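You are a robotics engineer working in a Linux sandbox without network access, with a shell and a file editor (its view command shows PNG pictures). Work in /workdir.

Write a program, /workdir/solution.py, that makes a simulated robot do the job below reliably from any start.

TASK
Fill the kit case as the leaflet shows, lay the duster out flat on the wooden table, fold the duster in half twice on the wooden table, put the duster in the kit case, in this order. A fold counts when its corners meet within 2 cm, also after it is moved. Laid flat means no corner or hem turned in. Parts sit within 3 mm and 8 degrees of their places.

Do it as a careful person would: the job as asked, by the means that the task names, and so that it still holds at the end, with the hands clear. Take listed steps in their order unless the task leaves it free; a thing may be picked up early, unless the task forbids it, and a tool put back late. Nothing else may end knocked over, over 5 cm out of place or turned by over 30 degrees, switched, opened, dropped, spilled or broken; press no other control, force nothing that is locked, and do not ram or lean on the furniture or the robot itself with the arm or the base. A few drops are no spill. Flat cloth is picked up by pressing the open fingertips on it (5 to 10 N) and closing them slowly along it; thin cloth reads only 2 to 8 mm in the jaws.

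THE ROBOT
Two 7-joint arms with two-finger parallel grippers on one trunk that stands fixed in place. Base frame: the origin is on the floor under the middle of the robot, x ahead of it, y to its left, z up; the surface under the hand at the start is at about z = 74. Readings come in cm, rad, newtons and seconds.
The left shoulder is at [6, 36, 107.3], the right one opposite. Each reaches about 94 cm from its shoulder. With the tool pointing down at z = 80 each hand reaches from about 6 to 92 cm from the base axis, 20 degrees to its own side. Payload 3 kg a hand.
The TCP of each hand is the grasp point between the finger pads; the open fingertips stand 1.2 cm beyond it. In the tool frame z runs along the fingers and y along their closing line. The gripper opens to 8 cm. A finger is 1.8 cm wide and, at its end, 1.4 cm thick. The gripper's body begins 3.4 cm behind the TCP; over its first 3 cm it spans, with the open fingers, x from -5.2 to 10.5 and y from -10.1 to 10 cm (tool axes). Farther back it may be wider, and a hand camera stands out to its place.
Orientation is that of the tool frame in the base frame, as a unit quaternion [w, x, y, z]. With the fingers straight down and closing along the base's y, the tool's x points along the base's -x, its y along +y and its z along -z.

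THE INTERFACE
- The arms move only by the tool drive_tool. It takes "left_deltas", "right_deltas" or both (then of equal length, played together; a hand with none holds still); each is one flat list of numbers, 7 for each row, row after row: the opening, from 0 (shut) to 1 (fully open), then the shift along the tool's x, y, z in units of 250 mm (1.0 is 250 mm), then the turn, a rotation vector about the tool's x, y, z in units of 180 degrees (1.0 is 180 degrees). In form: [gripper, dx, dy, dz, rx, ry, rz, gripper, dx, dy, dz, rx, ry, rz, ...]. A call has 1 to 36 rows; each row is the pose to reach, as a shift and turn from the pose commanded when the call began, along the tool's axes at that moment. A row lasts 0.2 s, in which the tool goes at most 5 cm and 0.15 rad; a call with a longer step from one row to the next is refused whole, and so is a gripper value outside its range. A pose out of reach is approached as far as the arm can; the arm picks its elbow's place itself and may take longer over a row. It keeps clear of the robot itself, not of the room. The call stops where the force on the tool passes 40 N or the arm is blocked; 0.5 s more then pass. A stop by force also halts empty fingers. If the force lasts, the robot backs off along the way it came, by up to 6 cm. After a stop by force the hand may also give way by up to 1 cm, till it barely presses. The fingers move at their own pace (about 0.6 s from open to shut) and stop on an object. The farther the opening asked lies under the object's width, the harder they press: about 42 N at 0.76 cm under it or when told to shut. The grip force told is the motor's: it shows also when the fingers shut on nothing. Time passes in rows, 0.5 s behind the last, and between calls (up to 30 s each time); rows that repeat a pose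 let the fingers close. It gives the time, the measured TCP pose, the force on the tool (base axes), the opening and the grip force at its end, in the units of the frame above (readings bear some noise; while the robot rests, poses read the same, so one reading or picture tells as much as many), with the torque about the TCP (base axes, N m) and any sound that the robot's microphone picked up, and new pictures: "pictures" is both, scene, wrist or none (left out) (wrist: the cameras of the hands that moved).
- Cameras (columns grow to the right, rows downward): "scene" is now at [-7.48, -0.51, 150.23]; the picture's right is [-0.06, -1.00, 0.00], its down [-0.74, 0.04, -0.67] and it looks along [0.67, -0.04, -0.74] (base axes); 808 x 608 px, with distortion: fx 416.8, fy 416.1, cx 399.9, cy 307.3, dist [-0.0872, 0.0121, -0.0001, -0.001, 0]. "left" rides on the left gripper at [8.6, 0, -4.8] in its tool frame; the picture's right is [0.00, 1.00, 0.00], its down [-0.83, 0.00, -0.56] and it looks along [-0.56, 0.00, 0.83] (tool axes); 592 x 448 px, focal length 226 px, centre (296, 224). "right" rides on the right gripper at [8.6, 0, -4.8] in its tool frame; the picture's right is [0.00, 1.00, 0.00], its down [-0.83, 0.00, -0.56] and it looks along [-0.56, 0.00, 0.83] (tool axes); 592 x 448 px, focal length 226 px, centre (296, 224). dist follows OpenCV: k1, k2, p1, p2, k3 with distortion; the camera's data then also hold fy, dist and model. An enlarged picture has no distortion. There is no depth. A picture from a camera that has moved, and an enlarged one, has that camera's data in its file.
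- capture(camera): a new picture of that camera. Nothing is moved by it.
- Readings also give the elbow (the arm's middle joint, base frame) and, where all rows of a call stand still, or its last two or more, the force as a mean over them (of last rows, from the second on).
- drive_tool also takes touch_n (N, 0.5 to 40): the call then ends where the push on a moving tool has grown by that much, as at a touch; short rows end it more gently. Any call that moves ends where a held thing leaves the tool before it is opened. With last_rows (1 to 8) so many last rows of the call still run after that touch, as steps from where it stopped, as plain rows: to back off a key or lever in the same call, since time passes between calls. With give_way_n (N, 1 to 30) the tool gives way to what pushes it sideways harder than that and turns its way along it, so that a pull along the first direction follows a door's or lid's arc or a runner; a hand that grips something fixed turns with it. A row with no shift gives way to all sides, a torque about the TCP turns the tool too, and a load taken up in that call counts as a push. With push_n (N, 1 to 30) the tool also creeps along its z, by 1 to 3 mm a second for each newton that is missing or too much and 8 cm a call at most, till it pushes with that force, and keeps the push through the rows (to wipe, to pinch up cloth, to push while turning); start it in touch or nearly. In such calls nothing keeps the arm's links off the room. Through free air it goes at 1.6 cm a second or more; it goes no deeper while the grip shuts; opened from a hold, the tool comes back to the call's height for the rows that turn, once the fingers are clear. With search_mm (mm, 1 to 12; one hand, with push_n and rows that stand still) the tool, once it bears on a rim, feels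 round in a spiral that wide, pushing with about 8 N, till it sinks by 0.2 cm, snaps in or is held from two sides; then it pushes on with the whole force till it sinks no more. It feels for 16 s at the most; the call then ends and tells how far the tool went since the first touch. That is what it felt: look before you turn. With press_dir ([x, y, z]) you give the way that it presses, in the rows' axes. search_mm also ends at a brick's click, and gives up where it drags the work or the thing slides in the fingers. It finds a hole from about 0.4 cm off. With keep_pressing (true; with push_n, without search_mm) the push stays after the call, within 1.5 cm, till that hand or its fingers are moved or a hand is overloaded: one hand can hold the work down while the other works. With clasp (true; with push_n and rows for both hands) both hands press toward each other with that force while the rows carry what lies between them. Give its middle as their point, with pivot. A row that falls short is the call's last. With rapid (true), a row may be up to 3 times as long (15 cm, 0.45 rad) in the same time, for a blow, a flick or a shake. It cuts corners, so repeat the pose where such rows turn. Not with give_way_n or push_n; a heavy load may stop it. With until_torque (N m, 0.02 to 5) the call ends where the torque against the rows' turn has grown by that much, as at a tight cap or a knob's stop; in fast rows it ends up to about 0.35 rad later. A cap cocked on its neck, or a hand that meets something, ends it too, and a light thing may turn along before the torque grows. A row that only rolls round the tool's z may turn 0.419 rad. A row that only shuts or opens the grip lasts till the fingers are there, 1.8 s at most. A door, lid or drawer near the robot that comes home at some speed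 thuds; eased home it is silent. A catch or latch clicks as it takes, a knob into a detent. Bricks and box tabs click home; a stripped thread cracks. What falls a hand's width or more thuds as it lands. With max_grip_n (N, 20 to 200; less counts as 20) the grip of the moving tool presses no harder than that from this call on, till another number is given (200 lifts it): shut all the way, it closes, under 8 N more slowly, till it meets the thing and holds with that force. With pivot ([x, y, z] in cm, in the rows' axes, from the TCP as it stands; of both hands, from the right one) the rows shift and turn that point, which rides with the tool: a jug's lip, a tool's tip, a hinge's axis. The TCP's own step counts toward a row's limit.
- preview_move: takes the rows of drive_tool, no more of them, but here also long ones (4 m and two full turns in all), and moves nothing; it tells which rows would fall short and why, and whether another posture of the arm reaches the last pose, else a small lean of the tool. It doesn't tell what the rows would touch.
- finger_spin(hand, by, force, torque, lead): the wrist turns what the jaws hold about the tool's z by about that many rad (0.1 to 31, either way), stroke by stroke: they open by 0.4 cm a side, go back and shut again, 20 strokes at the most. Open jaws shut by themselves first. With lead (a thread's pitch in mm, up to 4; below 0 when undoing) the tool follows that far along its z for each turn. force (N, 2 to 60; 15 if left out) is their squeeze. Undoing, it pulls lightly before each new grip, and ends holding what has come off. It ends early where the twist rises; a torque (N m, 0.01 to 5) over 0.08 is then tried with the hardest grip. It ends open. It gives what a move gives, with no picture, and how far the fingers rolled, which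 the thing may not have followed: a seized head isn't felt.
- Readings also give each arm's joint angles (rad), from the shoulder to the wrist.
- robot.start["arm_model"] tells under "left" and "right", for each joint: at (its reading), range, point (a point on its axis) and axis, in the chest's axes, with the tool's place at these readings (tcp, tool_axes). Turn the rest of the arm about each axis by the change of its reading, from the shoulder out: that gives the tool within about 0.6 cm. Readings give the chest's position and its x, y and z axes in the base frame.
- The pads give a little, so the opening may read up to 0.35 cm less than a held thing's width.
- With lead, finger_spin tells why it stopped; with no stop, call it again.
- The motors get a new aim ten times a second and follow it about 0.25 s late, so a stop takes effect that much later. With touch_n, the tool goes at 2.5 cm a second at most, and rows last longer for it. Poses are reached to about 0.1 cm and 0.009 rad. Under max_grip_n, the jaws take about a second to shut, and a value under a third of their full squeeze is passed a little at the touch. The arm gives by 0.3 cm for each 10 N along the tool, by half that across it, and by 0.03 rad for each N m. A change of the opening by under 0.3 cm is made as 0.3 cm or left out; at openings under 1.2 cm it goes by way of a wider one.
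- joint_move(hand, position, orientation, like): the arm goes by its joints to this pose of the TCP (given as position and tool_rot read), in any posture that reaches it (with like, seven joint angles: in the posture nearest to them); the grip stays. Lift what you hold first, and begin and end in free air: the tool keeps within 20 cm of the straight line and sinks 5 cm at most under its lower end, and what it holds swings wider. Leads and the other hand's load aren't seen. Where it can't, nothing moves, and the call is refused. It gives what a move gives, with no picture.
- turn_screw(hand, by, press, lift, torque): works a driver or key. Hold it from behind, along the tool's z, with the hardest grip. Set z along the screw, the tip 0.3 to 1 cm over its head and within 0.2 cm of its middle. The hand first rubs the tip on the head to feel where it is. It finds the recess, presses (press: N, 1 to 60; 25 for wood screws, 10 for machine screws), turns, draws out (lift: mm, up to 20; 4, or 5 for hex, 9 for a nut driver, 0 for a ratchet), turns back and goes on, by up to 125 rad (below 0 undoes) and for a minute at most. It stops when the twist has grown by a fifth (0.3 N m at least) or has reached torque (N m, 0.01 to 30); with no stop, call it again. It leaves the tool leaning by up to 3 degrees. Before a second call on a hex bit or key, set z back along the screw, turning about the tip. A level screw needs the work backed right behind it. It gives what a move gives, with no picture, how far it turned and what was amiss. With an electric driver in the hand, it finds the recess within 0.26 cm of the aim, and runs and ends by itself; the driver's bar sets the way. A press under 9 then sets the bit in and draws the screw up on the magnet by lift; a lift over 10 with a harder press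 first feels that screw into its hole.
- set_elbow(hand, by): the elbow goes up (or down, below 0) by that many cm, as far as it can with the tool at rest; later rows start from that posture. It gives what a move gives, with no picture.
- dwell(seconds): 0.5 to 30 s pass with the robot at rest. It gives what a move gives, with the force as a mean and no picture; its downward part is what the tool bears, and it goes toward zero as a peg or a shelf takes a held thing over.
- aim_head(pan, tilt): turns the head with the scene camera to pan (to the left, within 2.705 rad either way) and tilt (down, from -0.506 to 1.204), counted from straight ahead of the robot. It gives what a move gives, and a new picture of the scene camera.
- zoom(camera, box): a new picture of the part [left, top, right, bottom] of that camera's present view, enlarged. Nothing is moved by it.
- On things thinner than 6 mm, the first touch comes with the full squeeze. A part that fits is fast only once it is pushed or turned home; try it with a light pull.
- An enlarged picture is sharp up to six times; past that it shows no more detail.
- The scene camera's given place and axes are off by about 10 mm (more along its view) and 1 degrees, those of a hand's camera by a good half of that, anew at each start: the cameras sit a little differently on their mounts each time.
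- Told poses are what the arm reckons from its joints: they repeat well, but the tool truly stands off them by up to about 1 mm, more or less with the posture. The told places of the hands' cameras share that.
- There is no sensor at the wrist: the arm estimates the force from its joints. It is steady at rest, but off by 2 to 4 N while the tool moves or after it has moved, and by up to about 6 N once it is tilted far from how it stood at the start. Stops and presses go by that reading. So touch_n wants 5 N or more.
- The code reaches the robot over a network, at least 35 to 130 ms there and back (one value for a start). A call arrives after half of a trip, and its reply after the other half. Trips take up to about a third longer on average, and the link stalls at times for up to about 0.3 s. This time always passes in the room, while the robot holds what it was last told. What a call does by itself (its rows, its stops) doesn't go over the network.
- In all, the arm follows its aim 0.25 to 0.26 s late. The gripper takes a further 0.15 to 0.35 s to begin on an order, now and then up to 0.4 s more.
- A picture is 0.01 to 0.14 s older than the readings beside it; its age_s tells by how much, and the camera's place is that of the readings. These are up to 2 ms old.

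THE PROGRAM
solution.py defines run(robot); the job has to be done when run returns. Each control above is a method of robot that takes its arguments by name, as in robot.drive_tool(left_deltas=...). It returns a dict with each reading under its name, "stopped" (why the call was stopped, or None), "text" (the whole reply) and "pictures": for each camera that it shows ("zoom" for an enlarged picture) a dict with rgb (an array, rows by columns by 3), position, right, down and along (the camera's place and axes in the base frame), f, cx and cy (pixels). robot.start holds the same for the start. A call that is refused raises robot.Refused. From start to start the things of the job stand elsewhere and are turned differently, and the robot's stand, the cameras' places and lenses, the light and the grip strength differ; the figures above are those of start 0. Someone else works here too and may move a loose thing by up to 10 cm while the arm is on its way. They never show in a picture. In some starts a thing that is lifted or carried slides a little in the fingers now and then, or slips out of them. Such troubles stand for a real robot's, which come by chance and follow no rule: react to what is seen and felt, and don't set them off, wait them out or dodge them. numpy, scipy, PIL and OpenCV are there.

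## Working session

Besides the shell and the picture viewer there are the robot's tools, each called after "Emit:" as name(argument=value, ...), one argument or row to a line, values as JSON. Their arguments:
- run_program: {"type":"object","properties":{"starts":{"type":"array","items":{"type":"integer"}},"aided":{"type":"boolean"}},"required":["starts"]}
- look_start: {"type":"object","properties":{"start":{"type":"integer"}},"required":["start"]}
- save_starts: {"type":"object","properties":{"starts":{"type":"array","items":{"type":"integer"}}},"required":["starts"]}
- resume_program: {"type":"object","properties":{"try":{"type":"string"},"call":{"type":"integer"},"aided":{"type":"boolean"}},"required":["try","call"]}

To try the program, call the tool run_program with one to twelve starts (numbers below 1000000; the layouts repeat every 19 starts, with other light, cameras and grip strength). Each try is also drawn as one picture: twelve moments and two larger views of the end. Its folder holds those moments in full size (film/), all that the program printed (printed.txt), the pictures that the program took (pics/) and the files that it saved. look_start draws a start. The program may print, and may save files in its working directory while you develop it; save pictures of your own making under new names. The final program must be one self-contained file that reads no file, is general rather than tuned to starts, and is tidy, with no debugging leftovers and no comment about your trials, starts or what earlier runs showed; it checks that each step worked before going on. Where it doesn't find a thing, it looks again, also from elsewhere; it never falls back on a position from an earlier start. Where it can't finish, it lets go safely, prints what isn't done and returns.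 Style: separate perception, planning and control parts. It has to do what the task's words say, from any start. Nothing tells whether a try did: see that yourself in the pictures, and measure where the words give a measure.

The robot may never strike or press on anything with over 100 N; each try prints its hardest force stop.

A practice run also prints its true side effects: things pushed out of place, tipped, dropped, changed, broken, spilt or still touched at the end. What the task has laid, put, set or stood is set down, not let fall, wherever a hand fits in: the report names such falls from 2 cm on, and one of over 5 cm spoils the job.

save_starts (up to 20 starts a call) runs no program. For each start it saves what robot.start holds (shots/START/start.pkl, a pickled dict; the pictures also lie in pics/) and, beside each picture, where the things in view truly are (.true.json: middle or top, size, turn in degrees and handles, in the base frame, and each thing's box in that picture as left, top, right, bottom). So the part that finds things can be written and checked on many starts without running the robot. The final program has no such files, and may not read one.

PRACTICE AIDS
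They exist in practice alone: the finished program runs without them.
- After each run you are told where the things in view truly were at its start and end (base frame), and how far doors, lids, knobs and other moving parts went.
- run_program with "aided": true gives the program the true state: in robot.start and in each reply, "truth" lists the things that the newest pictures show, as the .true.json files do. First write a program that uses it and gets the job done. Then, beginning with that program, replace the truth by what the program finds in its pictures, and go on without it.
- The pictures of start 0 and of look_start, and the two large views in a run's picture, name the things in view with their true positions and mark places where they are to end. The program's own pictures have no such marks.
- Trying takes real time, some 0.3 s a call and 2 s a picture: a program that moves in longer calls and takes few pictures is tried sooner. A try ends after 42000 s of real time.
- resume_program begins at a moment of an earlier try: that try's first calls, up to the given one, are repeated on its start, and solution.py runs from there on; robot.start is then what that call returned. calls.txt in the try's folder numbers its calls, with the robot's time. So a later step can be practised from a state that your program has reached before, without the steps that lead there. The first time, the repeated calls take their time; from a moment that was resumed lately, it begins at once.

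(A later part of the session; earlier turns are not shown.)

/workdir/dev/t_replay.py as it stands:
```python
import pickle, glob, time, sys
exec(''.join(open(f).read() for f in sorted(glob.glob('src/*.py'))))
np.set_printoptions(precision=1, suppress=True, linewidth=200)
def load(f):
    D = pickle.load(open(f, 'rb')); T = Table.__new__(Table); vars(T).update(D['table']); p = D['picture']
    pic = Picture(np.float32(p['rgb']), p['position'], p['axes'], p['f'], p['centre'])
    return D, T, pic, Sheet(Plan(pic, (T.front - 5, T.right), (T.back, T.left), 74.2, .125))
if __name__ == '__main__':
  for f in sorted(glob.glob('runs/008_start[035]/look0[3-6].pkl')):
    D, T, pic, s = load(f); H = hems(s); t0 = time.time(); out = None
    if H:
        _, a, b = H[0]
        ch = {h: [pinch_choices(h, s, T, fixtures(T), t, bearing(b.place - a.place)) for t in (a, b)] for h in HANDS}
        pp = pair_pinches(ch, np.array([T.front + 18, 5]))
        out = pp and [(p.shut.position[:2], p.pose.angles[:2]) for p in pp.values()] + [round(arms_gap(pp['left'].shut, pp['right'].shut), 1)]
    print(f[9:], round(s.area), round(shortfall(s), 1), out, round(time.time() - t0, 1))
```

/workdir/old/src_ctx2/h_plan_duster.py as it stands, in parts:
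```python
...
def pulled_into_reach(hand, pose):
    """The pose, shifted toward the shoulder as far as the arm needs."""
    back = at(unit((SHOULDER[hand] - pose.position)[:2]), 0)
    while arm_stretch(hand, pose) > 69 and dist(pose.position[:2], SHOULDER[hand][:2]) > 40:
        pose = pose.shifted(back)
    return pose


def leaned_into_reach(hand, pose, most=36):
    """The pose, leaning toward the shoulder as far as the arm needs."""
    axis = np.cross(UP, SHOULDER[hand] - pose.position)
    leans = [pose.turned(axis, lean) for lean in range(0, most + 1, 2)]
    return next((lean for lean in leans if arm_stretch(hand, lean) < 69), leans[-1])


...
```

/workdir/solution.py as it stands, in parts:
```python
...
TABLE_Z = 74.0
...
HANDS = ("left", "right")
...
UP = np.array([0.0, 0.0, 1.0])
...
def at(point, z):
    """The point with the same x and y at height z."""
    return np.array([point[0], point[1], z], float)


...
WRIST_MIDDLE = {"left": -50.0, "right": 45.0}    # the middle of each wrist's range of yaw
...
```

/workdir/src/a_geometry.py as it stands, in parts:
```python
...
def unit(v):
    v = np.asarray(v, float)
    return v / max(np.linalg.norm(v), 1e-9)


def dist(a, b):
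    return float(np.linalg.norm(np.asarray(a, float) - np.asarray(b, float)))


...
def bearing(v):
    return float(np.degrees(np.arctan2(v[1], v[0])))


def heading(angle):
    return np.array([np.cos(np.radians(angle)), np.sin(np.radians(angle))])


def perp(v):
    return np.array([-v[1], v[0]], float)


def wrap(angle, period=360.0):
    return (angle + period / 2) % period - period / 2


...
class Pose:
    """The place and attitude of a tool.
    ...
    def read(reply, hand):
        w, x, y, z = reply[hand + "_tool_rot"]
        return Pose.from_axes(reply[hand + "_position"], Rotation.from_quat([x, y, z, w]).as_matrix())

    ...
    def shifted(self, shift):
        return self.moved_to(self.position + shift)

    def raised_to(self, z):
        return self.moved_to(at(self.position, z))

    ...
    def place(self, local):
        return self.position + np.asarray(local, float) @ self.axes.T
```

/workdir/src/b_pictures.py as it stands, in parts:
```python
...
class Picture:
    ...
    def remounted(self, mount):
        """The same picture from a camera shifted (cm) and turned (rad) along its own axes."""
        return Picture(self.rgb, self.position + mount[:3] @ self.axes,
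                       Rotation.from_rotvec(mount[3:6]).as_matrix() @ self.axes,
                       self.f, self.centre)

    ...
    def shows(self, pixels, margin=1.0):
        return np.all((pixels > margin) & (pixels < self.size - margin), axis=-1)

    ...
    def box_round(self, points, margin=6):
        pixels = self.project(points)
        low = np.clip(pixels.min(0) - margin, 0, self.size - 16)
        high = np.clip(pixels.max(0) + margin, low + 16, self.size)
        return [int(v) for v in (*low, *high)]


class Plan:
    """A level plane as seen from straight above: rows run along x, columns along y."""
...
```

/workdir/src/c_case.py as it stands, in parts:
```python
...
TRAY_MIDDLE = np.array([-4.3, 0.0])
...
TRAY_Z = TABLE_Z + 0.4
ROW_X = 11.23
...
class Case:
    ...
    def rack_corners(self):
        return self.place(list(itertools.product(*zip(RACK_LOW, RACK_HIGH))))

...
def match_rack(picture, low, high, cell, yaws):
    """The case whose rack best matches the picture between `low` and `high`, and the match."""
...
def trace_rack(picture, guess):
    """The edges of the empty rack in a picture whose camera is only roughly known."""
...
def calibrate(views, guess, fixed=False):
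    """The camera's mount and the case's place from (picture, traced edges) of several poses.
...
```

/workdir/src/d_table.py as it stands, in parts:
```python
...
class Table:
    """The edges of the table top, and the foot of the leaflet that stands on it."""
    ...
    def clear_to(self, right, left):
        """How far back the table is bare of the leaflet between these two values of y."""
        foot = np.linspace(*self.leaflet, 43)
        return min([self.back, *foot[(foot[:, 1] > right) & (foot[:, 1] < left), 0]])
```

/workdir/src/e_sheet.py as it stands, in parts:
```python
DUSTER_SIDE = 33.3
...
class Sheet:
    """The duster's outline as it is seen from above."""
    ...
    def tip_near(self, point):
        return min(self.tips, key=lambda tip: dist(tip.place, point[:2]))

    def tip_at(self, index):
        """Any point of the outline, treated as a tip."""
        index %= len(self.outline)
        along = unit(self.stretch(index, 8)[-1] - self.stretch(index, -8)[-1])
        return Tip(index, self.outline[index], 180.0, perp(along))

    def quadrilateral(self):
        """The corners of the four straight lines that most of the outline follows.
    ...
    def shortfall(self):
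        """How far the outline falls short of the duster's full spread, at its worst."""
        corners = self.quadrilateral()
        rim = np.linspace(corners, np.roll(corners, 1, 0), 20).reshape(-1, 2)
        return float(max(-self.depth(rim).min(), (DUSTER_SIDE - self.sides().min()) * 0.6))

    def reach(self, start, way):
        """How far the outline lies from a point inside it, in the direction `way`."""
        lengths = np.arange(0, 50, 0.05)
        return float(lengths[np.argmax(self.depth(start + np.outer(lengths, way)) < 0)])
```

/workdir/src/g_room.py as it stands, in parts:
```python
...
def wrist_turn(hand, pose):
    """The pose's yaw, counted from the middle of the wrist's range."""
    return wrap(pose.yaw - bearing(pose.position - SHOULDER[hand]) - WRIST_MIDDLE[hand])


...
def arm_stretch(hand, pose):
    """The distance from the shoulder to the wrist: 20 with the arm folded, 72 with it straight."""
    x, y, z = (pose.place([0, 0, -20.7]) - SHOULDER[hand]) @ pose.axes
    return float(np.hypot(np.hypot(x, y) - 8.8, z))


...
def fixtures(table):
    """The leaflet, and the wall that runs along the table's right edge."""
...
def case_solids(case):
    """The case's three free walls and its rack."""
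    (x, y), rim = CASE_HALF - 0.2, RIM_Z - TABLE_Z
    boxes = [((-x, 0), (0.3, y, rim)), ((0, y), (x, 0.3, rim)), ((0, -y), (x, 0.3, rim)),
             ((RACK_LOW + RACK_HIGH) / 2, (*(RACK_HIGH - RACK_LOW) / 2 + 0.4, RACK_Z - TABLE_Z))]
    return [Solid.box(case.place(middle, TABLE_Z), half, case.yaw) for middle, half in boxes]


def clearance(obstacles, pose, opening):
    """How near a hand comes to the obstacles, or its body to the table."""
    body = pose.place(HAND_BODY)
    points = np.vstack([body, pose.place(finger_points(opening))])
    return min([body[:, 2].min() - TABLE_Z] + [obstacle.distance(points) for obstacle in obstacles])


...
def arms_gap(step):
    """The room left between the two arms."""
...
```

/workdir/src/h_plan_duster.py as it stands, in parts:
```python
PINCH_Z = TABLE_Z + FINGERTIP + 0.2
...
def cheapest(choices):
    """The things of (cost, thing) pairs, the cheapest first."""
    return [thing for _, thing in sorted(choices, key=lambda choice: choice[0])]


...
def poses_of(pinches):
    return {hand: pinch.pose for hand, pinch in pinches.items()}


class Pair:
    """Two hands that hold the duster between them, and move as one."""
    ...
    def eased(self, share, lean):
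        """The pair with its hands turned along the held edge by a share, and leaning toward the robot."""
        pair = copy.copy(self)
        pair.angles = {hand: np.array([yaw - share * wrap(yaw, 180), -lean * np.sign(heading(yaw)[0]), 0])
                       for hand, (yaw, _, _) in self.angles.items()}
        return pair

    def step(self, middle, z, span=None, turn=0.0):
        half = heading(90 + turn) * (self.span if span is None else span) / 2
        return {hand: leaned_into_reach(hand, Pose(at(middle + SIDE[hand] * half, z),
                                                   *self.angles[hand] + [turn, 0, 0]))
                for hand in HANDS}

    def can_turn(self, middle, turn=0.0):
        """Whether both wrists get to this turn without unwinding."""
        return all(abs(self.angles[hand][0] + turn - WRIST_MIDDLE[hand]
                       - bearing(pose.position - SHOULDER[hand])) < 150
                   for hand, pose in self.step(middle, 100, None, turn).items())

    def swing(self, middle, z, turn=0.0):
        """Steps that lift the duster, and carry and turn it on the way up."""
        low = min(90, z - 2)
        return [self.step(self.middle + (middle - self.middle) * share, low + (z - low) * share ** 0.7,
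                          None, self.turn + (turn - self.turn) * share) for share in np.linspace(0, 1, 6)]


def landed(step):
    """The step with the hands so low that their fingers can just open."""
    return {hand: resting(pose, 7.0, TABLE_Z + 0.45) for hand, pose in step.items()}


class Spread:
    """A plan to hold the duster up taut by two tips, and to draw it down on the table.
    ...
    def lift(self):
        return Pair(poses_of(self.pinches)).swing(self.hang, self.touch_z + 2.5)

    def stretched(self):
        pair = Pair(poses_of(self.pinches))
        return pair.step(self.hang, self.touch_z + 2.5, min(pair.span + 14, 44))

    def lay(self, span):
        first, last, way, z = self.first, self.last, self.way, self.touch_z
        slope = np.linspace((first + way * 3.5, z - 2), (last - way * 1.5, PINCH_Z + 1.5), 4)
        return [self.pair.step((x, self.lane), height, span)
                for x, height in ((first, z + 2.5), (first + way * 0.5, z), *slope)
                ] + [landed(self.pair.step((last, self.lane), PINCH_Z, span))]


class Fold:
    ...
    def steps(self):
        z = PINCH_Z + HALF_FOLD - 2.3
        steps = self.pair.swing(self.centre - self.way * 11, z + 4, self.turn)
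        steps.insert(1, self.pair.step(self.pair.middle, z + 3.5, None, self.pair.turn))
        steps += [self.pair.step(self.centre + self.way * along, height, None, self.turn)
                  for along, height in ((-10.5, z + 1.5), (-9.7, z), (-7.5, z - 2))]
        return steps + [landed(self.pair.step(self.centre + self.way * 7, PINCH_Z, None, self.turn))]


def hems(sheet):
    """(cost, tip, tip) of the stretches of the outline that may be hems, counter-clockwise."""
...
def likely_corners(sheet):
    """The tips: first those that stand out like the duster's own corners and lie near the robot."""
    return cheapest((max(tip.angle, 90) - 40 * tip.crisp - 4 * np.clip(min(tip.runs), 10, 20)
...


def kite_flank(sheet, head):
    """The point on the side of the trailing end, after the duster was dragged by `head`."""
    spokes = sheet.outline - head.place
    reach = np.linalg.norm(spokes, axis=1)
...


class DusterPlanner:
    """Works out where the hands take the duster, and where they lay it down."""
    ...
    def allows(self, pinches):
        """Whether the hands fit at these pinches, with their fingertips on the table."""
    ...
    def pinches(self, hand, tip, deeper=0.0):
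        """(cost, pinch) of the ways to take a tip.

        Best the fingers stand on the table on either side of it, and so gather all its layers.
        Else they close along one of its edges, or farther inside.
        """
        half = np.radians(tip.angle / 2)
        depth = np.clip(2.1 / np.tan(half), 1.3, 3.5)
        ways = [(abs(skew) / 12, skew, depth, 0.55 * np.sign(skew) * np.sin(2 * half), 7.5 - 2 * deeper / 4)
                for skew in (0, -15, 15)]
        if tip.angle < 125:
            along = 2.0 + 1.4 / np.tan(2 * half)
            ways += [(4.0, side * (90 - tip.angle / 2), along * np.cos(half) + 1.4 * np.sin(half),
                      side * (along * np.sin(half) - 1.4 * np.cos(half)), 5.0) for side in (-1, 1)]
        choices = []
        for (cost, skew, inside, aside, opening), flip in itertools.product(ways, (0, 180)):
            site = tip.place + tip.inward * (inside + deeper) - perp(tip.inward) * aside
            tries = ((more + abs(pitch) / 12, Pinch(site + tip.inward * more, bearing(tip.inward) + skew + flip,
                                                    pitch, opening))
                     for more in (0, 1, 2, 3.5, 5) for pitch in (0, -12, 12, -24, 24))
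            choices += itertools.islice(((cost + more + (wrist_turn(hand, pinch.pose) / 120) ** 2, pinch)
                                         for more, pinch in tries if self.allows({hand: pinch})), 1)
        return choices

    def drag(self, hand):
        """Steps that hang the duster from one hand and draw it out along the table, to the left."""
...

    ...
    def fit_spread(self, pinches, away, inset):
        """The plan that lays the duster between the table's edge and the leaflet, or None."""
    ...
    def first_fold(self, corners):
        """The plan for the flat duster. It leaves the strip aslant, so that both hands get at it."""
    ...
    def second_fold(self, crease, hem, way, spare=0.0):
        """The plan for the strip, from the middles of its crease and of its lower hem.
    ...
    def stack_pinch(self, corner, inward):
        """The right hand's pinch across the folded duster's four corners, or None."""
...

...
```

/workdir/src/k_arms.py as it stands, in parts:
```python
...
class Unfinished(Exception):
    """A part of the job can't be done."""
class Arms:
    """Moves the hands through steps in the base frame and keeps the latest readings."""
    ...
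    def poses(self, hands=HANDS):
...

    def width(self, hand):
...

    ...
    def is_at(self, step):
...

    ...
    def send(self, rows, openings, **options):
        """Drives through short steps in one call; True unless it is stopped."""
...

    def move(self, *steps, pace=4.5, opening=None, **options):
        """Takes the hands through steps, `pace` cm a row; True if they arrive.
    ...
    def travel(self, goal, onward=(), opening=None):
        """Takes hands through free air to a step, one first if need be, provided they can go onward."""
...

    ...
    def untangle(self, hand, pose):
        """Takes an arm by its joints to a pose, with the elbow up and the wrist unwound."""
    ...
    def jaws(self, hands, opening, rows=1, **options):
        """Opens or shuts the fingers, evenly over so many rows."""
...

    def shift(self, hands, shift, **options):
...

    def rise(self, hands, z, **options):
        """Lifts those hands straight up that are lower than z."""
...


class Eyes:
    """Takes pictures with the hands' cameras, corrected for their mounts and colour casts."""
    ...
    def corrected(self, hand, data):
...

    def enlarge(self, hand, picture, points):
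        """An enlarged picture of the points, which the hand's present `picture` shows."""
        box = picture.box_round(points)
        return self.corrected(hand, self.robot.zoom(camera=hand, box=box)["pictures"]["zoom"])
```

```bash
cd /workdir && python3 - <<'E'
p='/workdir/src/h_plan_duster.py'; s=open(p).read()
def rep(a,b):
    global s
    assert s.count(a)==1,a
    s=s.replace(a,b)
rep('''    def swing(self, middle, z, turn=0.0):
        """Steps that lift the duster, and carry and turn it on the way up."""
        low = min(90, z - 2)
        return [self.step(self.middle + (middle - self.middle) * share, low + (z - low) * share ** 0.7,
''','''    def swing(self, middle, low, high, turn=0.0):
        """Steps that lift the duster straight up to `low`, then carry and turn it on the way up."""
        return [self.step(self.middle + (middle - self.middle) * share, low + (high - low) * share ** 0.7,
''')
rep("swing(self.hang, self.touch_z + 2.5)","swing(self.hang, 90, self.touch_z + 2.5)")
rep('''        steps = self.pair.swing(self.centre - self.way * 11, z + 4, self.turn)
        steps.insert(1, self.pair.step(self.pair.middle, z + 3.5, None, self.pair.turn))
''','''        steps = self.pair.swing(self.centre - self.way * 11.5, z + 4, z + 4, self.turn)
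''')
rep("((-10.5, z + 1.5), (-9.7, z), (-7.5, z - 2))","((-11.2, z + 1.5), (-10.4, z), (-8.2, z - 2))")
rep("self.centre + self.way * 7, PINCH_Z","self.centre + self.way * 6.3, PINCH_Z")
rep("7.5 - 2 * deeper / 4)","7.5 - deeper / 2)")
rep('''        return [self.pair.step((x, self.lane), height, span)
                for x, height in ((first, z + 2.5), (first + way * 0.5, z), *slope)
                ] + [landed(self.pair.step((last, self.lane), PINCH_Z, span))]
''','''        steps = [self.pair.step((x, self.lane + max(span - 31, 0) / 2), height, span)
                 for x, height in ((first, z + 2.5), (first + way * 0.5, z), *slope, (last, PINCH_Z))]
        return steps[:-1] + [landed(steps[-1])]
''')
open(p,'w').write(s)
E
cat > src/m_place.py <<'E'


class Workplace:
    """The robot at its table: surveys it, and takes the hands about it."""
    LOOKOUTS = ((40, -34), (52, -18), (50, -48))
    RACK_VIEWS = {"right": ((-4, 2, 94, 0, 10), (-6, -2, 100, 70, 10), (-6, 3, 100, -80, 10)),
                  "left": ((-12, 20, 104, -30, 0), (-8, 24, 108, -90, 0), (-6, 24, 104, -140, 0))}

    def __init__(self, robot):
        self.arms, self.eyes = Arms(robot), Eyes(robot)
        self.case = self.table = None

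    # ---- getting about

    def park(self, hand):
        """A pose in which a hand is out of the other's way and view."""
        if hand == "left":
            return Pose((34, 42, 112))
        return Pose((28, -42 if self.case is None else self.case.middle[1] - 13, 114))

    def make_room_for(self, hand):
        other = HANDS[1 - HANDS.index(hand)]
        if not self.arms.is_at({other: self.park(other)}):
            self.go({other: self.park(other)})

    def go(self, goal, onward=(), opening=None):
        """Takes hands to a step by a free way: directly, from above, or from their parking places."""
        arms = self.arms
        over = {hand: leaned_into_reach(hand, pose.raised_to(max(pose.position[2], 104)))
                for hand, pose in goal.items()}
        arms.rise(goal, min(88, *(pose.position[2] for pose in goal.values())))
        if arms.travel(goal, onward, opening):
            return True
        for retreat in (False, True):
            arms.rise(goal, 104)
            for hand in goal if retreat else ():
                arms.travel({hand: self.park(hand)})
                arms.untangle(hand, self.park(hand))
            if arms.travel(over, [goal, *onward], opening) and arms.move(goal):
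                return True
        return False

    def approach(self, step, opening, height=84):
        """Takes open hands down on a step from above."""
        above, near = ({hand: pose.raised_to(z(pose)) for hand, pose in step.items()}
                       for z in (lambda pose: height, lambda pose: pose.position[2] + 2.5))
        return (self.go(above, [step], opening) and self.arms.move(near, pace=3.0)
                and self.arms.move(step, pace=1.3))

    # ---- surveying

    def find_case(self):
        for x, y in self.LOOKOUTS:
            self.go({"left": self.park("left"), "right": Pose((x, y, 114))})
            case, match = match_rack(self.eyes.look("right"), (x - 5, y - 41), (x + 60, y + 34),
                                     0.25, range(-30, 31, 5))
            if match > 0.7:
                return case
        raise Unfinished("the kit case can't be found")

    def overview(self):
        """Pictures of the whole table from both hands."""
        x, y = self.case.middle
        self.go({"left": Pose((x - 3, y + 45, 116), 0, 5),
                 "right": pulled_into_reach("right", Pose((x, y + 3, 112), 0, 10))})
        return {hand: self.eyes.look(hand) for hand in HANDS}

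    def rack_views(self, hand):
        """Traced pictures of the empty rack from several sides."""
        views = []
        self.make_room_for(hand)
        for x, y, z, yaw, pitch in self.RACK_VIEWS[hand]:
            pose = Pose(self.case.place([ROW_X + x, y], z), yaw, pitch)
            self.arms.move({hand: pulled_into_reach(hand, pose)})
            views.append(self.rack_view(hand, self.eyes.look(hand)))
        return views

    def rack_view(self, hand, picture):
        picture = self.eyes.enlarge(hand, picture, self.case.rack_corners(), 2.0)
        return picture, trace_rack(picture, self.case)

    def survey(self):
        """Finds the case and the table, and how the cameras sit on the hands."""
        for _ in range(3):
            self.eyes.mount = {hand: np.zeros(6) for hand in HANDS}
            self.case = self.find_case()
            overview = self.overview()
            views = {"right": [self.rack_view("right", overview["right"])] + self.rack_views("right"),
                     "left": self.rack_views("left")}
            views = {hand: [view for view in views[hand] if view[1]] for hand in HANDS}
            if len(views["right"]) < 3 or len(views["left"]) < 2:
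                continue
            right, self.case, misfit = calibrate(views["right"], self.case)
            left, _, other_misfit = calibrate(views["left"], self.case, fixed=True)
            self.eyes.mount = {"left": left, "right": right}
            self.table = Table([overview[hand].remounted(self.eyes.mount[hand]) for hand in HANDS])
            if self.table.found and max(misfit, other_misfit) < 0.04:
                self.arms.obstacles = fixtures(self.table) + case_solids(self.case)
                return
        raise Unfinished("the table and the case can't be measured")
E
python3 - <<'E'
p='/workdir/src/k_arms.py'; s=open(p).read()
a=s.index("    def enlarge(")
s=s[:a]+'''    def enlarge(self, hand, picture, points, margin):
        """An enlarged picture of the points and their surroundings, which the present `picture` shows."""
        around = np.vstack([points + at(heading(angle) * margin * 1.4, 0) for angle in range(45, 360, 90)])
        return self.corrected(hand, self.robot.zoom(camera=hand, box=picture.box_round(around))["pictures"]["zoom"])
'''
open(p,'w').write(s)
E
cat > src/p_duster.py <<'E'


class DusterWork:
    """Lays the duster flat, folds it twice and puts it in the case."""
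    HOLDING = 0.08                   # the least opening that shows cloth between the pads
    KITE = 39.5                      # drawn out this long, the duster trails from near a corner

    def __init__(self, place):
        self.place, self.arms, self.eyes, self.table = place, place.arms, place.eyes, place.table
        self.planner = DusterPlanner(place.table, place.case)
        self.arms.obstacles = self.planner.obstacles
        self.seen_at = self.table.left - 26
        self.trailing = 0.0          # 1 if the far hem trailed when the duster was last laid, -1 if the near

    # ---- looking

    def sheet_in(self, picture, z=TABLE_Z + 0.2, threshold=0.2):
        table = self.table
        return Sheet(Plan(picture, (table.front - 5, table.right), (table.back, table.left), z, 0.125), threshold)

    def look(self):
        """The duster's outline, seen by the left hand from right above it."""
        table, elsewhere = self.table, [self.planner.lane - 15, self.planner.lane + 30]
        for _ in range(6):
            view = pulled_into_reach("left", Pose((table.front + 15, self.seen_at, 116), 0, 20))
            aside = Pose((table.front + 4, np.clip(view.position[1] - 42, table.right + 20, -25), 110))
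            if not self.place.go({"left": view, "right": aside}, opening=FULL_OPENING):
                continue
            picture = self.eyes.look("left")
            sheet = self.sheet_in(picture)
            if not sheet.found:
                self.seen_at = elsewhere.pop() if elsewhere else self.seen_at
            elif abs(sheet.middle[1] - self.seen_at) > 12:
                self.seen_at = sheet.middle[1]
            else:
                outline = np.c_[sheet.outline, np.full(len(sheet.outline), TABLE_Z)]
                closer = self.sheet_in(self.eyes.enlarge("left", picture, outline, 2.0))
                return closer if closer.found else sheet
        raise Unfinished("the duster can't be found")

    # ---- taking and letting go

    def holds(self, hand):
        return self.arms.opening[hand] == 0 and self.arms.width(hand) > self.HOLDING

    def pinch(self, pinches, push):
        """Presses the open fingertips on the cloth and closes them along it."""
        arms = self.arms
        start = {hand: pose.shifted(pose.axes[:, 2] * -0.6) for hand, pose in poses_of(pinches).items()}
        if not self.place.approach(start, {hand: pinch.opening for hand, pinch in pinches.items()}):
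            return
        shares = (1, 1, 1, 0.8, 0.6, 0.4, 0.2, 0, 0)
        rows = [{hand: pose.shifted(pose.axes[:, 1] * 0.03 * (k % 2)) for hand, pose in arms.poses(pinches).items()}
                for k in range(len(shares))]
        openings = [{hand: pinch.opening * share for hand, pinch in pinches.items()} for share in shares]
        if not arms.send(rows, openings, push_n=push, max_grip_n=30):
            arms.jaws(pinches, 0.0)
        arms.shift(pinches, UP)

    def take(self, pinches):
        """Pinches up the cloth, once more with a hand that comes up empty; True if all hands hold it."""
        if len(pinches) == 1:
            self.place.make_room_for(*pinches)
        for push in (6.0, 9.0):
            empty = {hand: pinch for hand, pinch in pinches.items() if not self.holds(hand)}
            if empty:
                self.pinch(empty, push)
        if all(self.holds(hand) for hand in pinches):
            return True
        self.release(pinches)
        return False

    def release(self, hands, opening=7.0):
        self.arms.jaws(hands, opening, 3)
        self.arms.rise(hands, 82, pace=2.5)

    def carry(self, steps, pace):
        """Takes the duster through steps; if that fails, lowers it on the table and lets go."""
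        arms = self.arms
        if arms.move(*steps, pace=pace) and all(self.holds(hand) for hand in steps[-1]):
            return True
        holding = [hand for hand in HANDS if self.holds(hand)]
        spot = np.array([self.table.front + 12, self.planner.lane + 5])
        if len(holding) == 2:
            pair = Pair(arms.poses())
            arms.move(*pair.swing(spot, 92, 92), pair.step(spot, PINCH_Z + 1.5), pace=2.5)
        elif holding:
            self.place.make_room_for(*holding)
            arms.rise(holding, 100)
            arms.move(*({hand: leaned_into_reach(hand, Pose(at(spot, z), WRIST_MIDDLE[hand])) for hand in holding}
                        for z in (105, PINCH_Z + 3)), pace=2.5)
        self.release(holding or HANDS)
        self.seen_at = spot[1]
        return False

    # ---- laying flat

    def drag_out(self, tips, deeper):
        """Hangs the duster from the first tip in reach and draws it along the table.

        Returns where that tip ends, if the duster was drawn out in full.
        """
        for hand, tip in itertools.product(HANDS, tips):
            pinches = cheapest(self.planner.pinches(hand, tip, deeper))
            if pinches:
                break
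        else:
            raise Unfinished("the duster lies out of reach")
        steps = self.planner.drag(hand)
        if not (self.take({hand: pinches[0]})
                and self.carry([{hand: leaned_into_reach(hand, self.arms.pose(hand).raised_to(92))}, steps[0]], 3.5)
                and self.carry(steps[1:], 2.5)):
            return None
        head = self.arms.pose(hand).position[:2]
        self.release([hand], 4.0)
        self.seen_at, self.trailing = head[1] - 18, 0.0
        return head if hand == "left" else None

    def spread(self, plan):
        arms = self.arms
        if self.take(plan.pinches) and self.carry(plan.lift(), 3.5):
            arms.move(plan.stretched(), pace=0.5, touch_n=6)
            if self.carry(plan.lay(Pair(arms.poses()).span - 0.6), 2.0):
                self.release(HANDS)
                self.seen_at, self.trailing = plan.lane, -plan.way

    def hem_plans(self, sheet, most):
        """Plans to lay the duster by a hem; the one that trailed when it was last laid lies best."""
        rated = [(cost + (0.5 - self.trailing) * ((a.place + b.place) / 2 - sheet.middle)[0] / 8, (a, b))
                 for cost, a, b in hems(sheet) if cost < most]
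        return filter(None, (self.planner.spread(a, b, True) for a, b in cheapest(rated)[:4]))

    def lay_flat(self):
        """Draws the duster out and lays it by its hems till it is flat; returns the plan for its first fold."""
        head, drags, best, idle, near = None, 0, 0.0, 0, 0
        for _ in range(30):
            sheet = self.look()
            near += sheet.area > 1030
            if sheet.area > 1045 and sheet.shortfall() < min(0.75 + 0.15 * near, 1.4):
                plan = self.planner.first_fold(sheet.quadrilateral())
                if plan:
                    return plan
            best, idle = (sheet.area, 0) if sheet.area > min(best + 50, 950) else (best, idle + 1)
            tips, plans = likely_corners(sheet), self.hem_plans(sheet, 9 if head is None else -4)
            if head is not None and tips:
                tip = sheet.tip_near(head)
                tips.sort(key=lambda other: -dist(other.place, tip.place))
                if dist(tips[0].place, tip.place) > self.KITE - 2 * (drags - 1):
                    plans = itertools.chain(plans, [self.planner.spread(tip, kite_flank(sheet, tip), False)])
            elif idle > 1:
                plans = itertools.islice(plans, 1, 4 - idle)
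            plan, head = next(plans, None), None
            if plan:
                drags = 0
                self.spread(plan)
            else:
                stacked = drags % 3 == 2 or (drags == 0 and sheet.is_folded())
                head = self.drag_out(tips[:4] + [sheet.tip_at(sheet.outline[:, 0].argmin())], 3.0 * stacked)
                drags, best, idle = drags + 1, 0.0, 0
        raise Unfinished("the duster won't lie flat")

    # ---- folding

    def fold(self, plan):
        """Lays the duster down doubled and brushes its crease over; returns its outline then."""
        if not (plan and self.take(plan.pinches) and self.carry(plan.steps(), 1.8)):
            return None
        self.arms.jaws(HANDS, 3.0)
        self.arms.shift(HANDS, at(plan.way * 4.5, 0.2), pace=1.0)
        self.arms.rise(HANDS, 82)
        self.seen_at, self.trailing = plan.centre[1], 0.0
        return self.look()

    def fold_twice(self, plan):
        """The outline of the duster after both folds, or None if one goes wrong."""
        strip = self.fold(plan)
        line = strip and strip.middle_line(plan.way)
        return line and self.fold(self.planner.second_fold(*line))

    def move_folded(self, square, centre, way, floor):
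        """Takes the folded duster by its four corners, which gathers them, and lays it round `centre`."""
        corner = square.quadrilateral()[3]
        pinch = self.planner.stack_pinch(corner, unit(square.middle - corner))
        if not (pinch and self.take({"right": pinch})):
            return False
        lift, lay = self.planner.carry(pinch, centre, way, floor)
        if not (self.carry(lift, 2.0) and self.carry(lay, 1.2)):
            return False
        self.release(["right"], 5.0)
        return True

    def stow(self, square):
        case = self.place.case
        return self.move_folded(square, case.place(TRAY_MIDDLE)[:2], case.yaw - 135, TRAY_Z)

    def run(self):
        for _ in range(4):
            square = self.fold_twice(self.lay_flat())
            if square and self.stow(square):
                return
        raise Unfinished("the duster won't stay folded")
E
python3 - <<'E'
p='/workdir/src/e_sheet.py'; s=open(p).read()
s+='''
    def is_folded(self):
        """Whether the duster lies in even layers: its outline is square-cut, but far too small."""
        return self.area < 750 and self.area > 0.9 * np.prod(cv2.minAreaRect(np.float32(self.outline))[1])

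    def middle_line(self, way):
        """For the duster folded once, with its crease toward `way`: the middles of its crease and hem.

        Also gives the bearing between them; None if the outline isn't that of a half.
        """
        corners = self.quadrilateral()
        middles = (corners + np.roll(corners, 1, 0)) / 2
        first = int(np.argmax(middles @ way))
        crease, hem, sides = middles[first], middles[first - 2], np.roll(self.sides(), -first)
        if sides[::2].min() < DUSTER_SIDE - 3 or np.abs(sides[1::2] - DUSTER_SIDE / 2).max() > 2.5:
            return None
        out = unit(hem - crease)
        beyond = min(self.reach(hem - out * 4 + perp(out) * aside, out) for aside in (-4.2, 4.2)) - 4
        return crease, hem + out * beyond, bearing(out)
'''
open(p,'w').write(s)
E
cat src/*.py > /tmp/all.py && python3 -m py_compile /tmp/all.py && python3 -c "
import json,glob
f=glob.glob('shots/3/pics/*scene*.true.json')[0]
for t in (json.load(open(f))['things']): print(t)"; ls shots/3/pics runs/007_start3
```

```text
{'name': 'contact fluid bottle', 'centre': [63.5, -51.5, 78.3], 'size': [3.1, 3.1, 8.6], 'yaw': -150.0, 'tilt': 0, 'foot_top_z': [74.0, 82.6], 'box': [604, 288, 628, 323]}
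{'name': 'swab tube', 'centre': [58.4, -43.5, 78.3], 'size': [2.4, 2.4, 8.6], 'yaw': -45.0, 'tilt': 0, 'foot_top_z': [74.0, 82.6], 'box': [579, 313, 600, 339]}
{'name': 'polish tin', 'centre': [91.9, -31.8, 76.8], 'size': [3.7, 3.7, 5.6], 'yaw': -74.0, 'tilt': 0, 'foot_top_z': [74.0, 79.6], 'box': [499, 223, 516, 248]}
{'name': 'dust brush', 'centre': [57.1, -49.9, 77.8], 'size': [1.9, 1.9, 7.6], 'yaw': -62.0, 'tilt': 0, 'foot_top_z': [74.0, 81.6], 'box': [609, 314, 629, 341]}
{'name': 'cleaning cartridge', 'centre': [48.5, -53.0, 77.3], 'size': [5.8, 1.7, 6.6], 'yaw': 149.0, 'tilt': 0, 'foot_top_z': [74.0, 80.6], 'box': [636, 338, 659, 379]}
{'name': 'duster', 'centre': [61.0, 26.1, 76.1], 'corners': [[49.6, 27.2, 74.1], [67.9, 17.1, 76.5], [71.4, 23.4, 74.7], [59.2, 35.4, 75.8]], 'top_z': 80.2, 'own_corners': [[58.7, 19.7, 74.1], [49.6, 27.2, 74.1], [65.3, 23.2, 79.4], [67.6, 18.2, 74.1]], 'lies_open': 0.22, 'box': [230, 295, 316, 374]}
{'name': 'wooden table', 'top': [75.0, -1.5, 74.0], 'size': [112.0, 68.0], 'yaw': 90.0}
{'name': 'kit case', 'top': [55.7, -29.0, 74.4], 'size': [20.6, 20.4], 'yaw': 90.0}
{'name': 'kit case', 'centre': [60.0, -29.0, 76.0], 'size': [21.6, 30.0, 4.0], 'yaw': -90.0, 'tilt': 0, 'foot_top_z': [74.0, 78.0], 'box': [464, 274, 589, 387]}
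runs/007_start3:
calls.txt
data.pkl
film
film.png
log.txt
pics
printed.txt
solution.py

shots/3/pics:
000_left.json
000_left.png
000_left.true.json
000_right.json
000_right.png
000_right.true.json
000_scene.json
000_scene.png
000_scene.true.json
```

```bash
cd /workdir && cat > dev/t_plan.py <<'E'
import sys; sys.argv=sys.argv[:1]
exec(open('dev/t_replay.py').read().split("if __name__")[0])
for f in sorted(glob.glob('runs/011_*/look*.pkl')):
    D, T, pic, s = load(f)
    if not s.found: continue
    case = Case(T.front + 20, (T.left + T.right) / 2 - 27.5, 0); P = DusterPlanner(T, case); t0 = time.time()
    out = []
    H = sorted(hems(s), key=lambda h: h[0])
    if H and H[0][0] < 9:
        p = P.spread(H[0][1], H[0][2], True)
        out.append(('hem %.1f' % H[0][0], None if p is None else (int(p.way), round(Pair(poses_of(p.pinches)).turn), [(x.opening, int(x.pose.angles[1])) for x in p.pinches.values()], round(p.lane - P.lane), round(p.last - T.front, 1))))
    if s.area > 1045:
        p = P.first_fold(s.quadrilateral()); out.append(('FOLD', p and (p.centre - [T.front, P.lane], round(bearing(p.way)))))
    if not out: out.append(len(P.pinches('left', likely_corners(s)[0])) if s.tips else None)
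    if out[0] in (0, None) or isinstance(out[0], tuple) and (out[0][1] is None or s.area > 1000): print(f[14:-4], round(s.area), round(s.shortfall(), 1), round(T.leaflet[:,0].min()-T.front,1), out, round(time.time() - t0, 1))
E
python3 dev/t_plan.py 2>&1 | cut -c1-220
```

```text
0/look10 1053 1.3 41.6 [('hem -10.9', (1, -93, [(7.5, -12), (7.5, 0)], 4, np.float64(35.4))), ('FOLD', (array([19.5,  6. ]), 140))] 0.2
0/look11 1055 1.4 41.6 [('hem -10.3', (1, -91, [(7.5, 0), (7.5, 0)], 8, np.float64(35.1))), ('FOLD', (array([19.5,  6. ]), 140))] 0.2
1/look07 1079 0.7 38.2 [('hem -11.1', (-1, -12, [(7.5, 0), (7.5, 0)], 0, np.float64(4.8))), ('FOLD', (array([19.5,  6. ]), 140))] 0.1
1/look08 1039 1.1 38.2 [('hem -10.0', (1, 1, [(7.5, 0), (7.5, 0)], 8, np.float64(35.6)))] 0.1
1/look09 1079 1.1 38.2 [('hem -4.6', (-1, -8, [(7.5, 0), (7.5, 0)], 0, np.float64(4.8))), ('FOLD', (array([19.5,  6. ]), 140))] 0.1
1/look10 1018 1.9 38.2 [('hem -9.5', (1, -7, [(7.5, 0), (7.5, 0)], 8, np.float64(35.6)))] 0.1
1/look13 719 5.1 38.2 [('hem -5.1', None)] 0.3
15/look05 1086 0.4 37.6 [('hem -10.7', (-1, -2, [(7.5, 0), (7.5, 0)], 0, np.float64(4.4))), ('FOLD', (array([19.5,  6. ]), 140))] 0.1
17/look12 1070 1.0 40.9 [('hem -9.8', (-1, 7, [(7.5, 0), (7.5, 0)], 0, np.float64(4.8))), ('FOLD', (array([19.5,  6. ]), 140))] 0.1
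18/look04 934 4.8 38.2 [('hem -4.1', None)] 0.3
18/look07 1074 0.7 38.2 [('hem -10.4', None), ('FOLD', (array([19.5,  6. ]), 140))] 0.3
18/look08 1040 2.9 38.2 [('hem -11.3', (1, 79, [(7.5, 0), (7.5, 24)], 8, np.float64(34.1)))] 0.3
18/look09 1088 0.6 38.2 [('hem -11.2', None), ('FOLD', (array([19.5,  6. ]), 140))] 0.3
2/look06 563 6.6 36.6 [('hem 4.0', None)] 2.3
2/look13 872 4.3 36.6 [('hem -0.4', None)] 1.5
2/look14 874 4.2 36.6 [('hem -0.6', None)] 1.5
2/look15 874 4.2 36.6 [('hem -0.6', None)] 1.1
2/look16 811 6.2 36.6 [('hem -5.2', None)] 0.3
3/look09 901 3.8 37.1 [('hem -6.8', None)] 0.3
3/look10 713 5.5 37.1 [('hem -2.5', None)] 0.3
3/look11 858 5.2 37.1 [('hem -8.0', None)] 0.3
3/look12 1007 3.3 37.1 [('hem -4.8', (1, -70, [(7.5, -12), (7.5, 0)], 8, np.float64(34.7)))] 0.8
4/look12 871 4.8 37.3 [('hem -5.7', None)] 1.6
4/look13 629 5.9 37.3 [('hem -1.1', None)] 1.1
6/look04 1015 1.8 42.2 [('hem -4.9', (1, -87, [(7.5, -12), (7.5, 0)], 8, np.float64(34.1)))] 0.3
6/look06 1080 0.8 42.2 [('hem -11.4', (-1, -14, [(7.5, 0), (7.5, 0)], 4, np.float64(4.9))), ('FOLD', (array([19.5,  6. ]), 140))] 0.1
6/look07 1086 0.6 42.2 [('hem -11.0', (-1, 0, [(7.5, 0), (7.5, 0)], 4, np.float64(5.6))), ('FOLD', (array([19.5,  6. ]), 140))] 0.1
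7/look08 1076 0.8 43.4 [('hem -10.8', (1, -77, [(7.5, -12), (7.5, 0)], 4, np.float64(34.5))), ('FOLD', (array([19.5,  6. ]), 140))] 0.2
7/look09 1071 1.0 43.4 [('hem -4.3', (-1, 4, [(7.5, 0), (7.5, 0)], 0, np.float64(5.5))), ('FOLD', (array([19.5,  6. ]), 140))] 0.2
7/look10 1083 0.6 43.4 [('hem -10.6', (-1, 4, [(7.5, 0), (7.5, 0)], 0, np.float64(4.9))), ('FOLD', (array([19.5,  6. ]), 140))] 0.2
8/look07 1062 0.7 40.8 [('hem -11.0', (-1, 6, [(7.5, 0), (7.5, 0)], 4, np.float64(4.9))), ('FOLD', (array([19.5,  6. ]), 140))] 0.1
8/look08 1085 0.5 40.8 [('hem -11.0', (-1, 0, [(7.5, 0), (7.5, 0)], 4, np.float64(5.9))), ('FOLD', (array([19.5,  6. ]), 140))] 0.1
```

```bash
cd /workdir && cat > dev/t_why.py <<'E'
import sys; names=sys.argv[1:]
exec(open('dev/t_replay.py').read().split("if __name__")[0])
ims=[]
for n in names:
    D, T, pic, s = load(f'runs/{n}.pkl')
    case = Case(T.front + 20, (T.left + T.right) / 2 - 27.5, 0); P = DusterPlanner(T, case)
    _, a, b = sorted(hems(s), key=lambda h: h[0])[0]
    print(n, 'F', round(T.front,1), 'lane', round(P.lane,1), 'a', a.place, round(a.angle), 'b', b.place, round(b.angle), 'leaf', T.leaflet.ravel())
    for away, tips in ((False, (a, b)), (True, (b, a))):
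        turn = wrap(bearing(tips[0].place - tips[1].place) - 90)
        if abs(turn) > 115: continue
        ch = [P.pinches(h, t) for h, t in zip(HANDS, tips)]
        pairs = [dict(zip(HANDS, (x[1], y[1]))) for x in ch[0] for y in ch[1]]
        ok = [p for p in pairs if P.allows(p)]
        print('   ', away, round(turn), [len(c) for c in ch], 'allowed', len(ok), 'turnable', sum(Pair(poses_of(p)).can_turn(np.array([T.front+15,P.lane])) for p in ok), 'fit', sum(P.fit_spread(p, away, 1.5) is not None for p in ok))
E
python3 dev/t_why.py 011_start1/look13 011_start18/look04 011_start18/look07 011_start2/look06 011_start2/look13 011_start2/look16 011_start3/look09 011_start3/look10 011_start3/look11 011_start4/look12 011_start4/look13
```

```text
011_start1/look13 F 35.2 lane 0.0 a [62.3 15.1] 97 b [38.  13.3] 113 leaf [ 78.8 -58.2  73.4 -16.5]
    False -86 [9, 8] allowed 0 turnable 0 fit 0
    True 94 [8, 8] allowed 0 turnable 0 fit 0
011_start18/look04 F 40.0 lane 2.0 a [74.4 24.2] 100 b [42.7 17.1] 98 leaf [ 78.2 -32.8  84.8   8.7]
    False -77 [9, 9] allowed 0 turnable 0 fit 0
    True 103 [9, 3] allowed 7 turnable 4 fit 4
011_start18/look07 F 40.0 lane 2.0 a [75.8 23.3] 88 b [43.2 23.3] 99 leaf [ 78.2 -32.8  84.8   8.7]
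    False -90 [10, 8] allowed 0 turnable 0 fit 0
    True 90 [8, 2] allowed 16 turnable 10 fit 10
011_start2/look06 F 30.1 lane 0.0 a [54.2 -9.9] 97 b [53.2 11.8] 139 leaf [ 71.1 -37.2  66.7   4.5]
    True 2 [6, 9] allowed 18 turnable 18 fit 0
011_start2/look13 F 30.1 lane 0.0 a [ 33.4 -13.3] 104 b [ 58.9 -14.3] 100 leaf [ 71.1 -37.2  66.7   4.5]
    False 88 [8, 9] allowed 0 turnable 0 fit 0
    True -92 [9, 8] allowed 33 turnable 18 fit 0
011_start2/look16 F 30.1 lane 0.0 a [ 33.  -16.3] 102 b [ 55.9 -17.9] 100 leaf [ 71.1 -37.2  66.7   4.5]
    False 86 [8, 9] allowed 0 turnable 0 fit 0
    True -94 [9, 8] allowed 0 turnable 0 fit 0
011_start3/look09 F 40.0 lane 1.8 a [43.1 -7.3] 100 b [70.3 -7.1] 103 leaf [ 77.1 -19.   85.9  22. ]
    False 90 [9, 10] allowed 0 turnable 0 fit 0
    True -90 [9, 8] allowed 0 turnable 0 fit 0
011_start3/look10 F 40.0 lane 1.8 a [38.9 -5.2] 93 b [67.1 -9.1] 91 leaf [ 77.1 -19.   85.9  22. ]
    False 82 [9, 9] allowed 0 turnable 0 fit 0
    True -98 [8, 9] allowed 0 turnable 0 fit 0
011_start3/look11 F 40.0 lane 1.8 a [67.8 25.4] 98 b [41.  20.9] 96 leaf [ 77.1 -19.   85.9  22. ]
    False -80 [9, 9] allowed 0 turnable 0 fit 0
    True 100 [8, 8] allowed 18 turnable 12 fit 10
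011_start4/look12 F 30.1 lane 0.0 a [ 34.7 -16.9] 107 b [ 59.8 -17.5] 100 leaf [ 67.4 -30.7  67.4  11.3]
    False 89 [8, 10] allowed 0 turnable 0 fit 0
    True -91 [9, 8] allowed 47 turnable 24 fit 0
011_start4/look13 F 30.1 lane 0.0 a [ 31.9 -12. ] 103 b [ 59.3 -10.4] 102 leaf [ 67.4 -30.7  67.4  11.3]
    False 93 [7, 10] allowed 0 turnable 0 fit 0
    True -87 [9, 7] allowed 27 turnable 16 fit 0
```

```bash
cd /workdir && cat > /tmp/t.py <<'E'
exec(open('dev/t_replay.py').read().split("if __name__")[0])
D, T, pic, s = load('runs/011_start2/look06.pkl')
case = Case(T.front + 20, (T.left + T.right) / 2 - 27.5, 0); P = DusterPlanner(T, case)
_, a, b = sorted(hems(s), key=lambda h: h[0])[0]
ch = [cheapest(P.pinches(h, t)) for h, t in zip(HANDS, (b,a))]
p=dict(left=ch[0][0],right=ch[1][0]); pair=Pair(poses_of(p)); print(pair.angles, case.middle, T.front, T.clear_to(-19,19))
for ease in ((0, 0), (0.5, 0), (1, 0), (1, 12), (1, 22)):
  for lane in (0,4,8):
    plan=Spread(p,pair.eased(*ease),lane,T.front-4,T.front+33.5,31.8)
    for st in (plan.lay(30.8)[-1],plan.lay(pair.span)[0]):
        print(ease,lane,[(round(arm_stretch(h,q)),round(wrist_turn(h,q)),round(clearance(P.obstacles,q,7),1)) for h,q in st.items()],round(arms_gap(st),1), end='   ')
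    print()
E
python3 /tmp/t.py
```

```text
{'left': array([-157.2,    0. ,    0. ]), 'right': array([138.2,   0. ,   0. ])} [ 50.1 -38.9] 30.100000000000048 66.70764132369528
(0, 0) 0 [(54, -88, 1.4), (54, 73, -1.2)] 10.5   (0, 0) 0 [(33, -55, 29.8), (33, 41, 27.4)] 0.9   
(0, 0) 4 [(52, -91, 4.5), (55, 70, -1.6)] 10.5   (0, 0) 4 [(31, -60, 32.2), (36, 37, 27.4)] 0.9   
(0, 0) 8 [(51, -95, np.float64(5.1)), (57, 67, -2.0)] 10.5   (0, 0) 8 [(29, -65, 35.7), (38, 34, 29.2)] 0.9   
(0.5, 0) 0 [(54, -99, 1.2), (54, 94, -2.5)] 9.2   (0.5, 0) 0 [(33, -66, 29.8), (33, 62, 29.1)] -0.0   
(0.5, 0) 4 [(52, -103, 4.8), (55, 91, -2.9)] 9.2   (0.5, 0) 4 [(31, -71, 32.4), (36, 58, 29.1)] -0.0   
(0.5, 0) 8 [(51, -106, np.float64(5.1)), (57, 88, -3.3)] 9.2   (0.5, 0) 8 [(29, -77, 35.6), (38, 55, 29.8)] -0.0   
(1, 0) 0 [(54, -110, 2.8), (54, 115, -3.0)] 9.9   (1, 0) 0 [(33, -78, 29.9), (33, 83, 29.8)] -0.0   
(1, 0) 4 [(52, -114, 4.6), (55, 112, -3.4)] 9.9   (1, 0) 4 [(31, -82, 32.6), (36, 79, 29.8)] -0.0   
(1, 0) 8 [(51, -118, np.float64(5.1)), (57, 109, -3.7)] 9.9   (1, 0) 8 [(29, -88, 35.8), (38, 76, 29.8)] -0.0   
(1, 12) 0 [(50, -110, 3.6), (50, 115, -1.1)] 9.9   (1, 12) 0 [(31, -78, 30.7), (31, 83, 30.3)] -0.0   
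(1, 12) 4 [(49, -114, np.float64(4.7)), (52, 112, -1.5)] 9.9   (1, 12) 4 [(28, -82, 32.6), (33, 79, 30.3)] -0.0   
(1, 12) 8 [(48, -118, np.float64(4.7)), (53, 109, -1.8)] 9.9   (1, 12) 8 [(26, -88, 35.8), (36, 76, 30.3)] -0.0   
(1, 22) 0 [(48, -110, np.float64(4.0)), (48, 115, 0.7)] 9.9   (1, 22) 0 [(28, -78, 31.4), (28, 83, 30.3)] -0.0   
(1, 22) 4 [(47, -114, np.float64(4.0)), (50, 112, 0.3)] 9.9   (1, 22) 4 [(26, -82, 32.6), (31, 79, 30.3)] -0.0   
(1, 22) 8 [(46, -118, np.float64(4.0)), (51, 109, -0.0)] 9.9   (1, 22) 8 [(25, -89, 35.6), (34, 76, 30.3)] 0.1   
```

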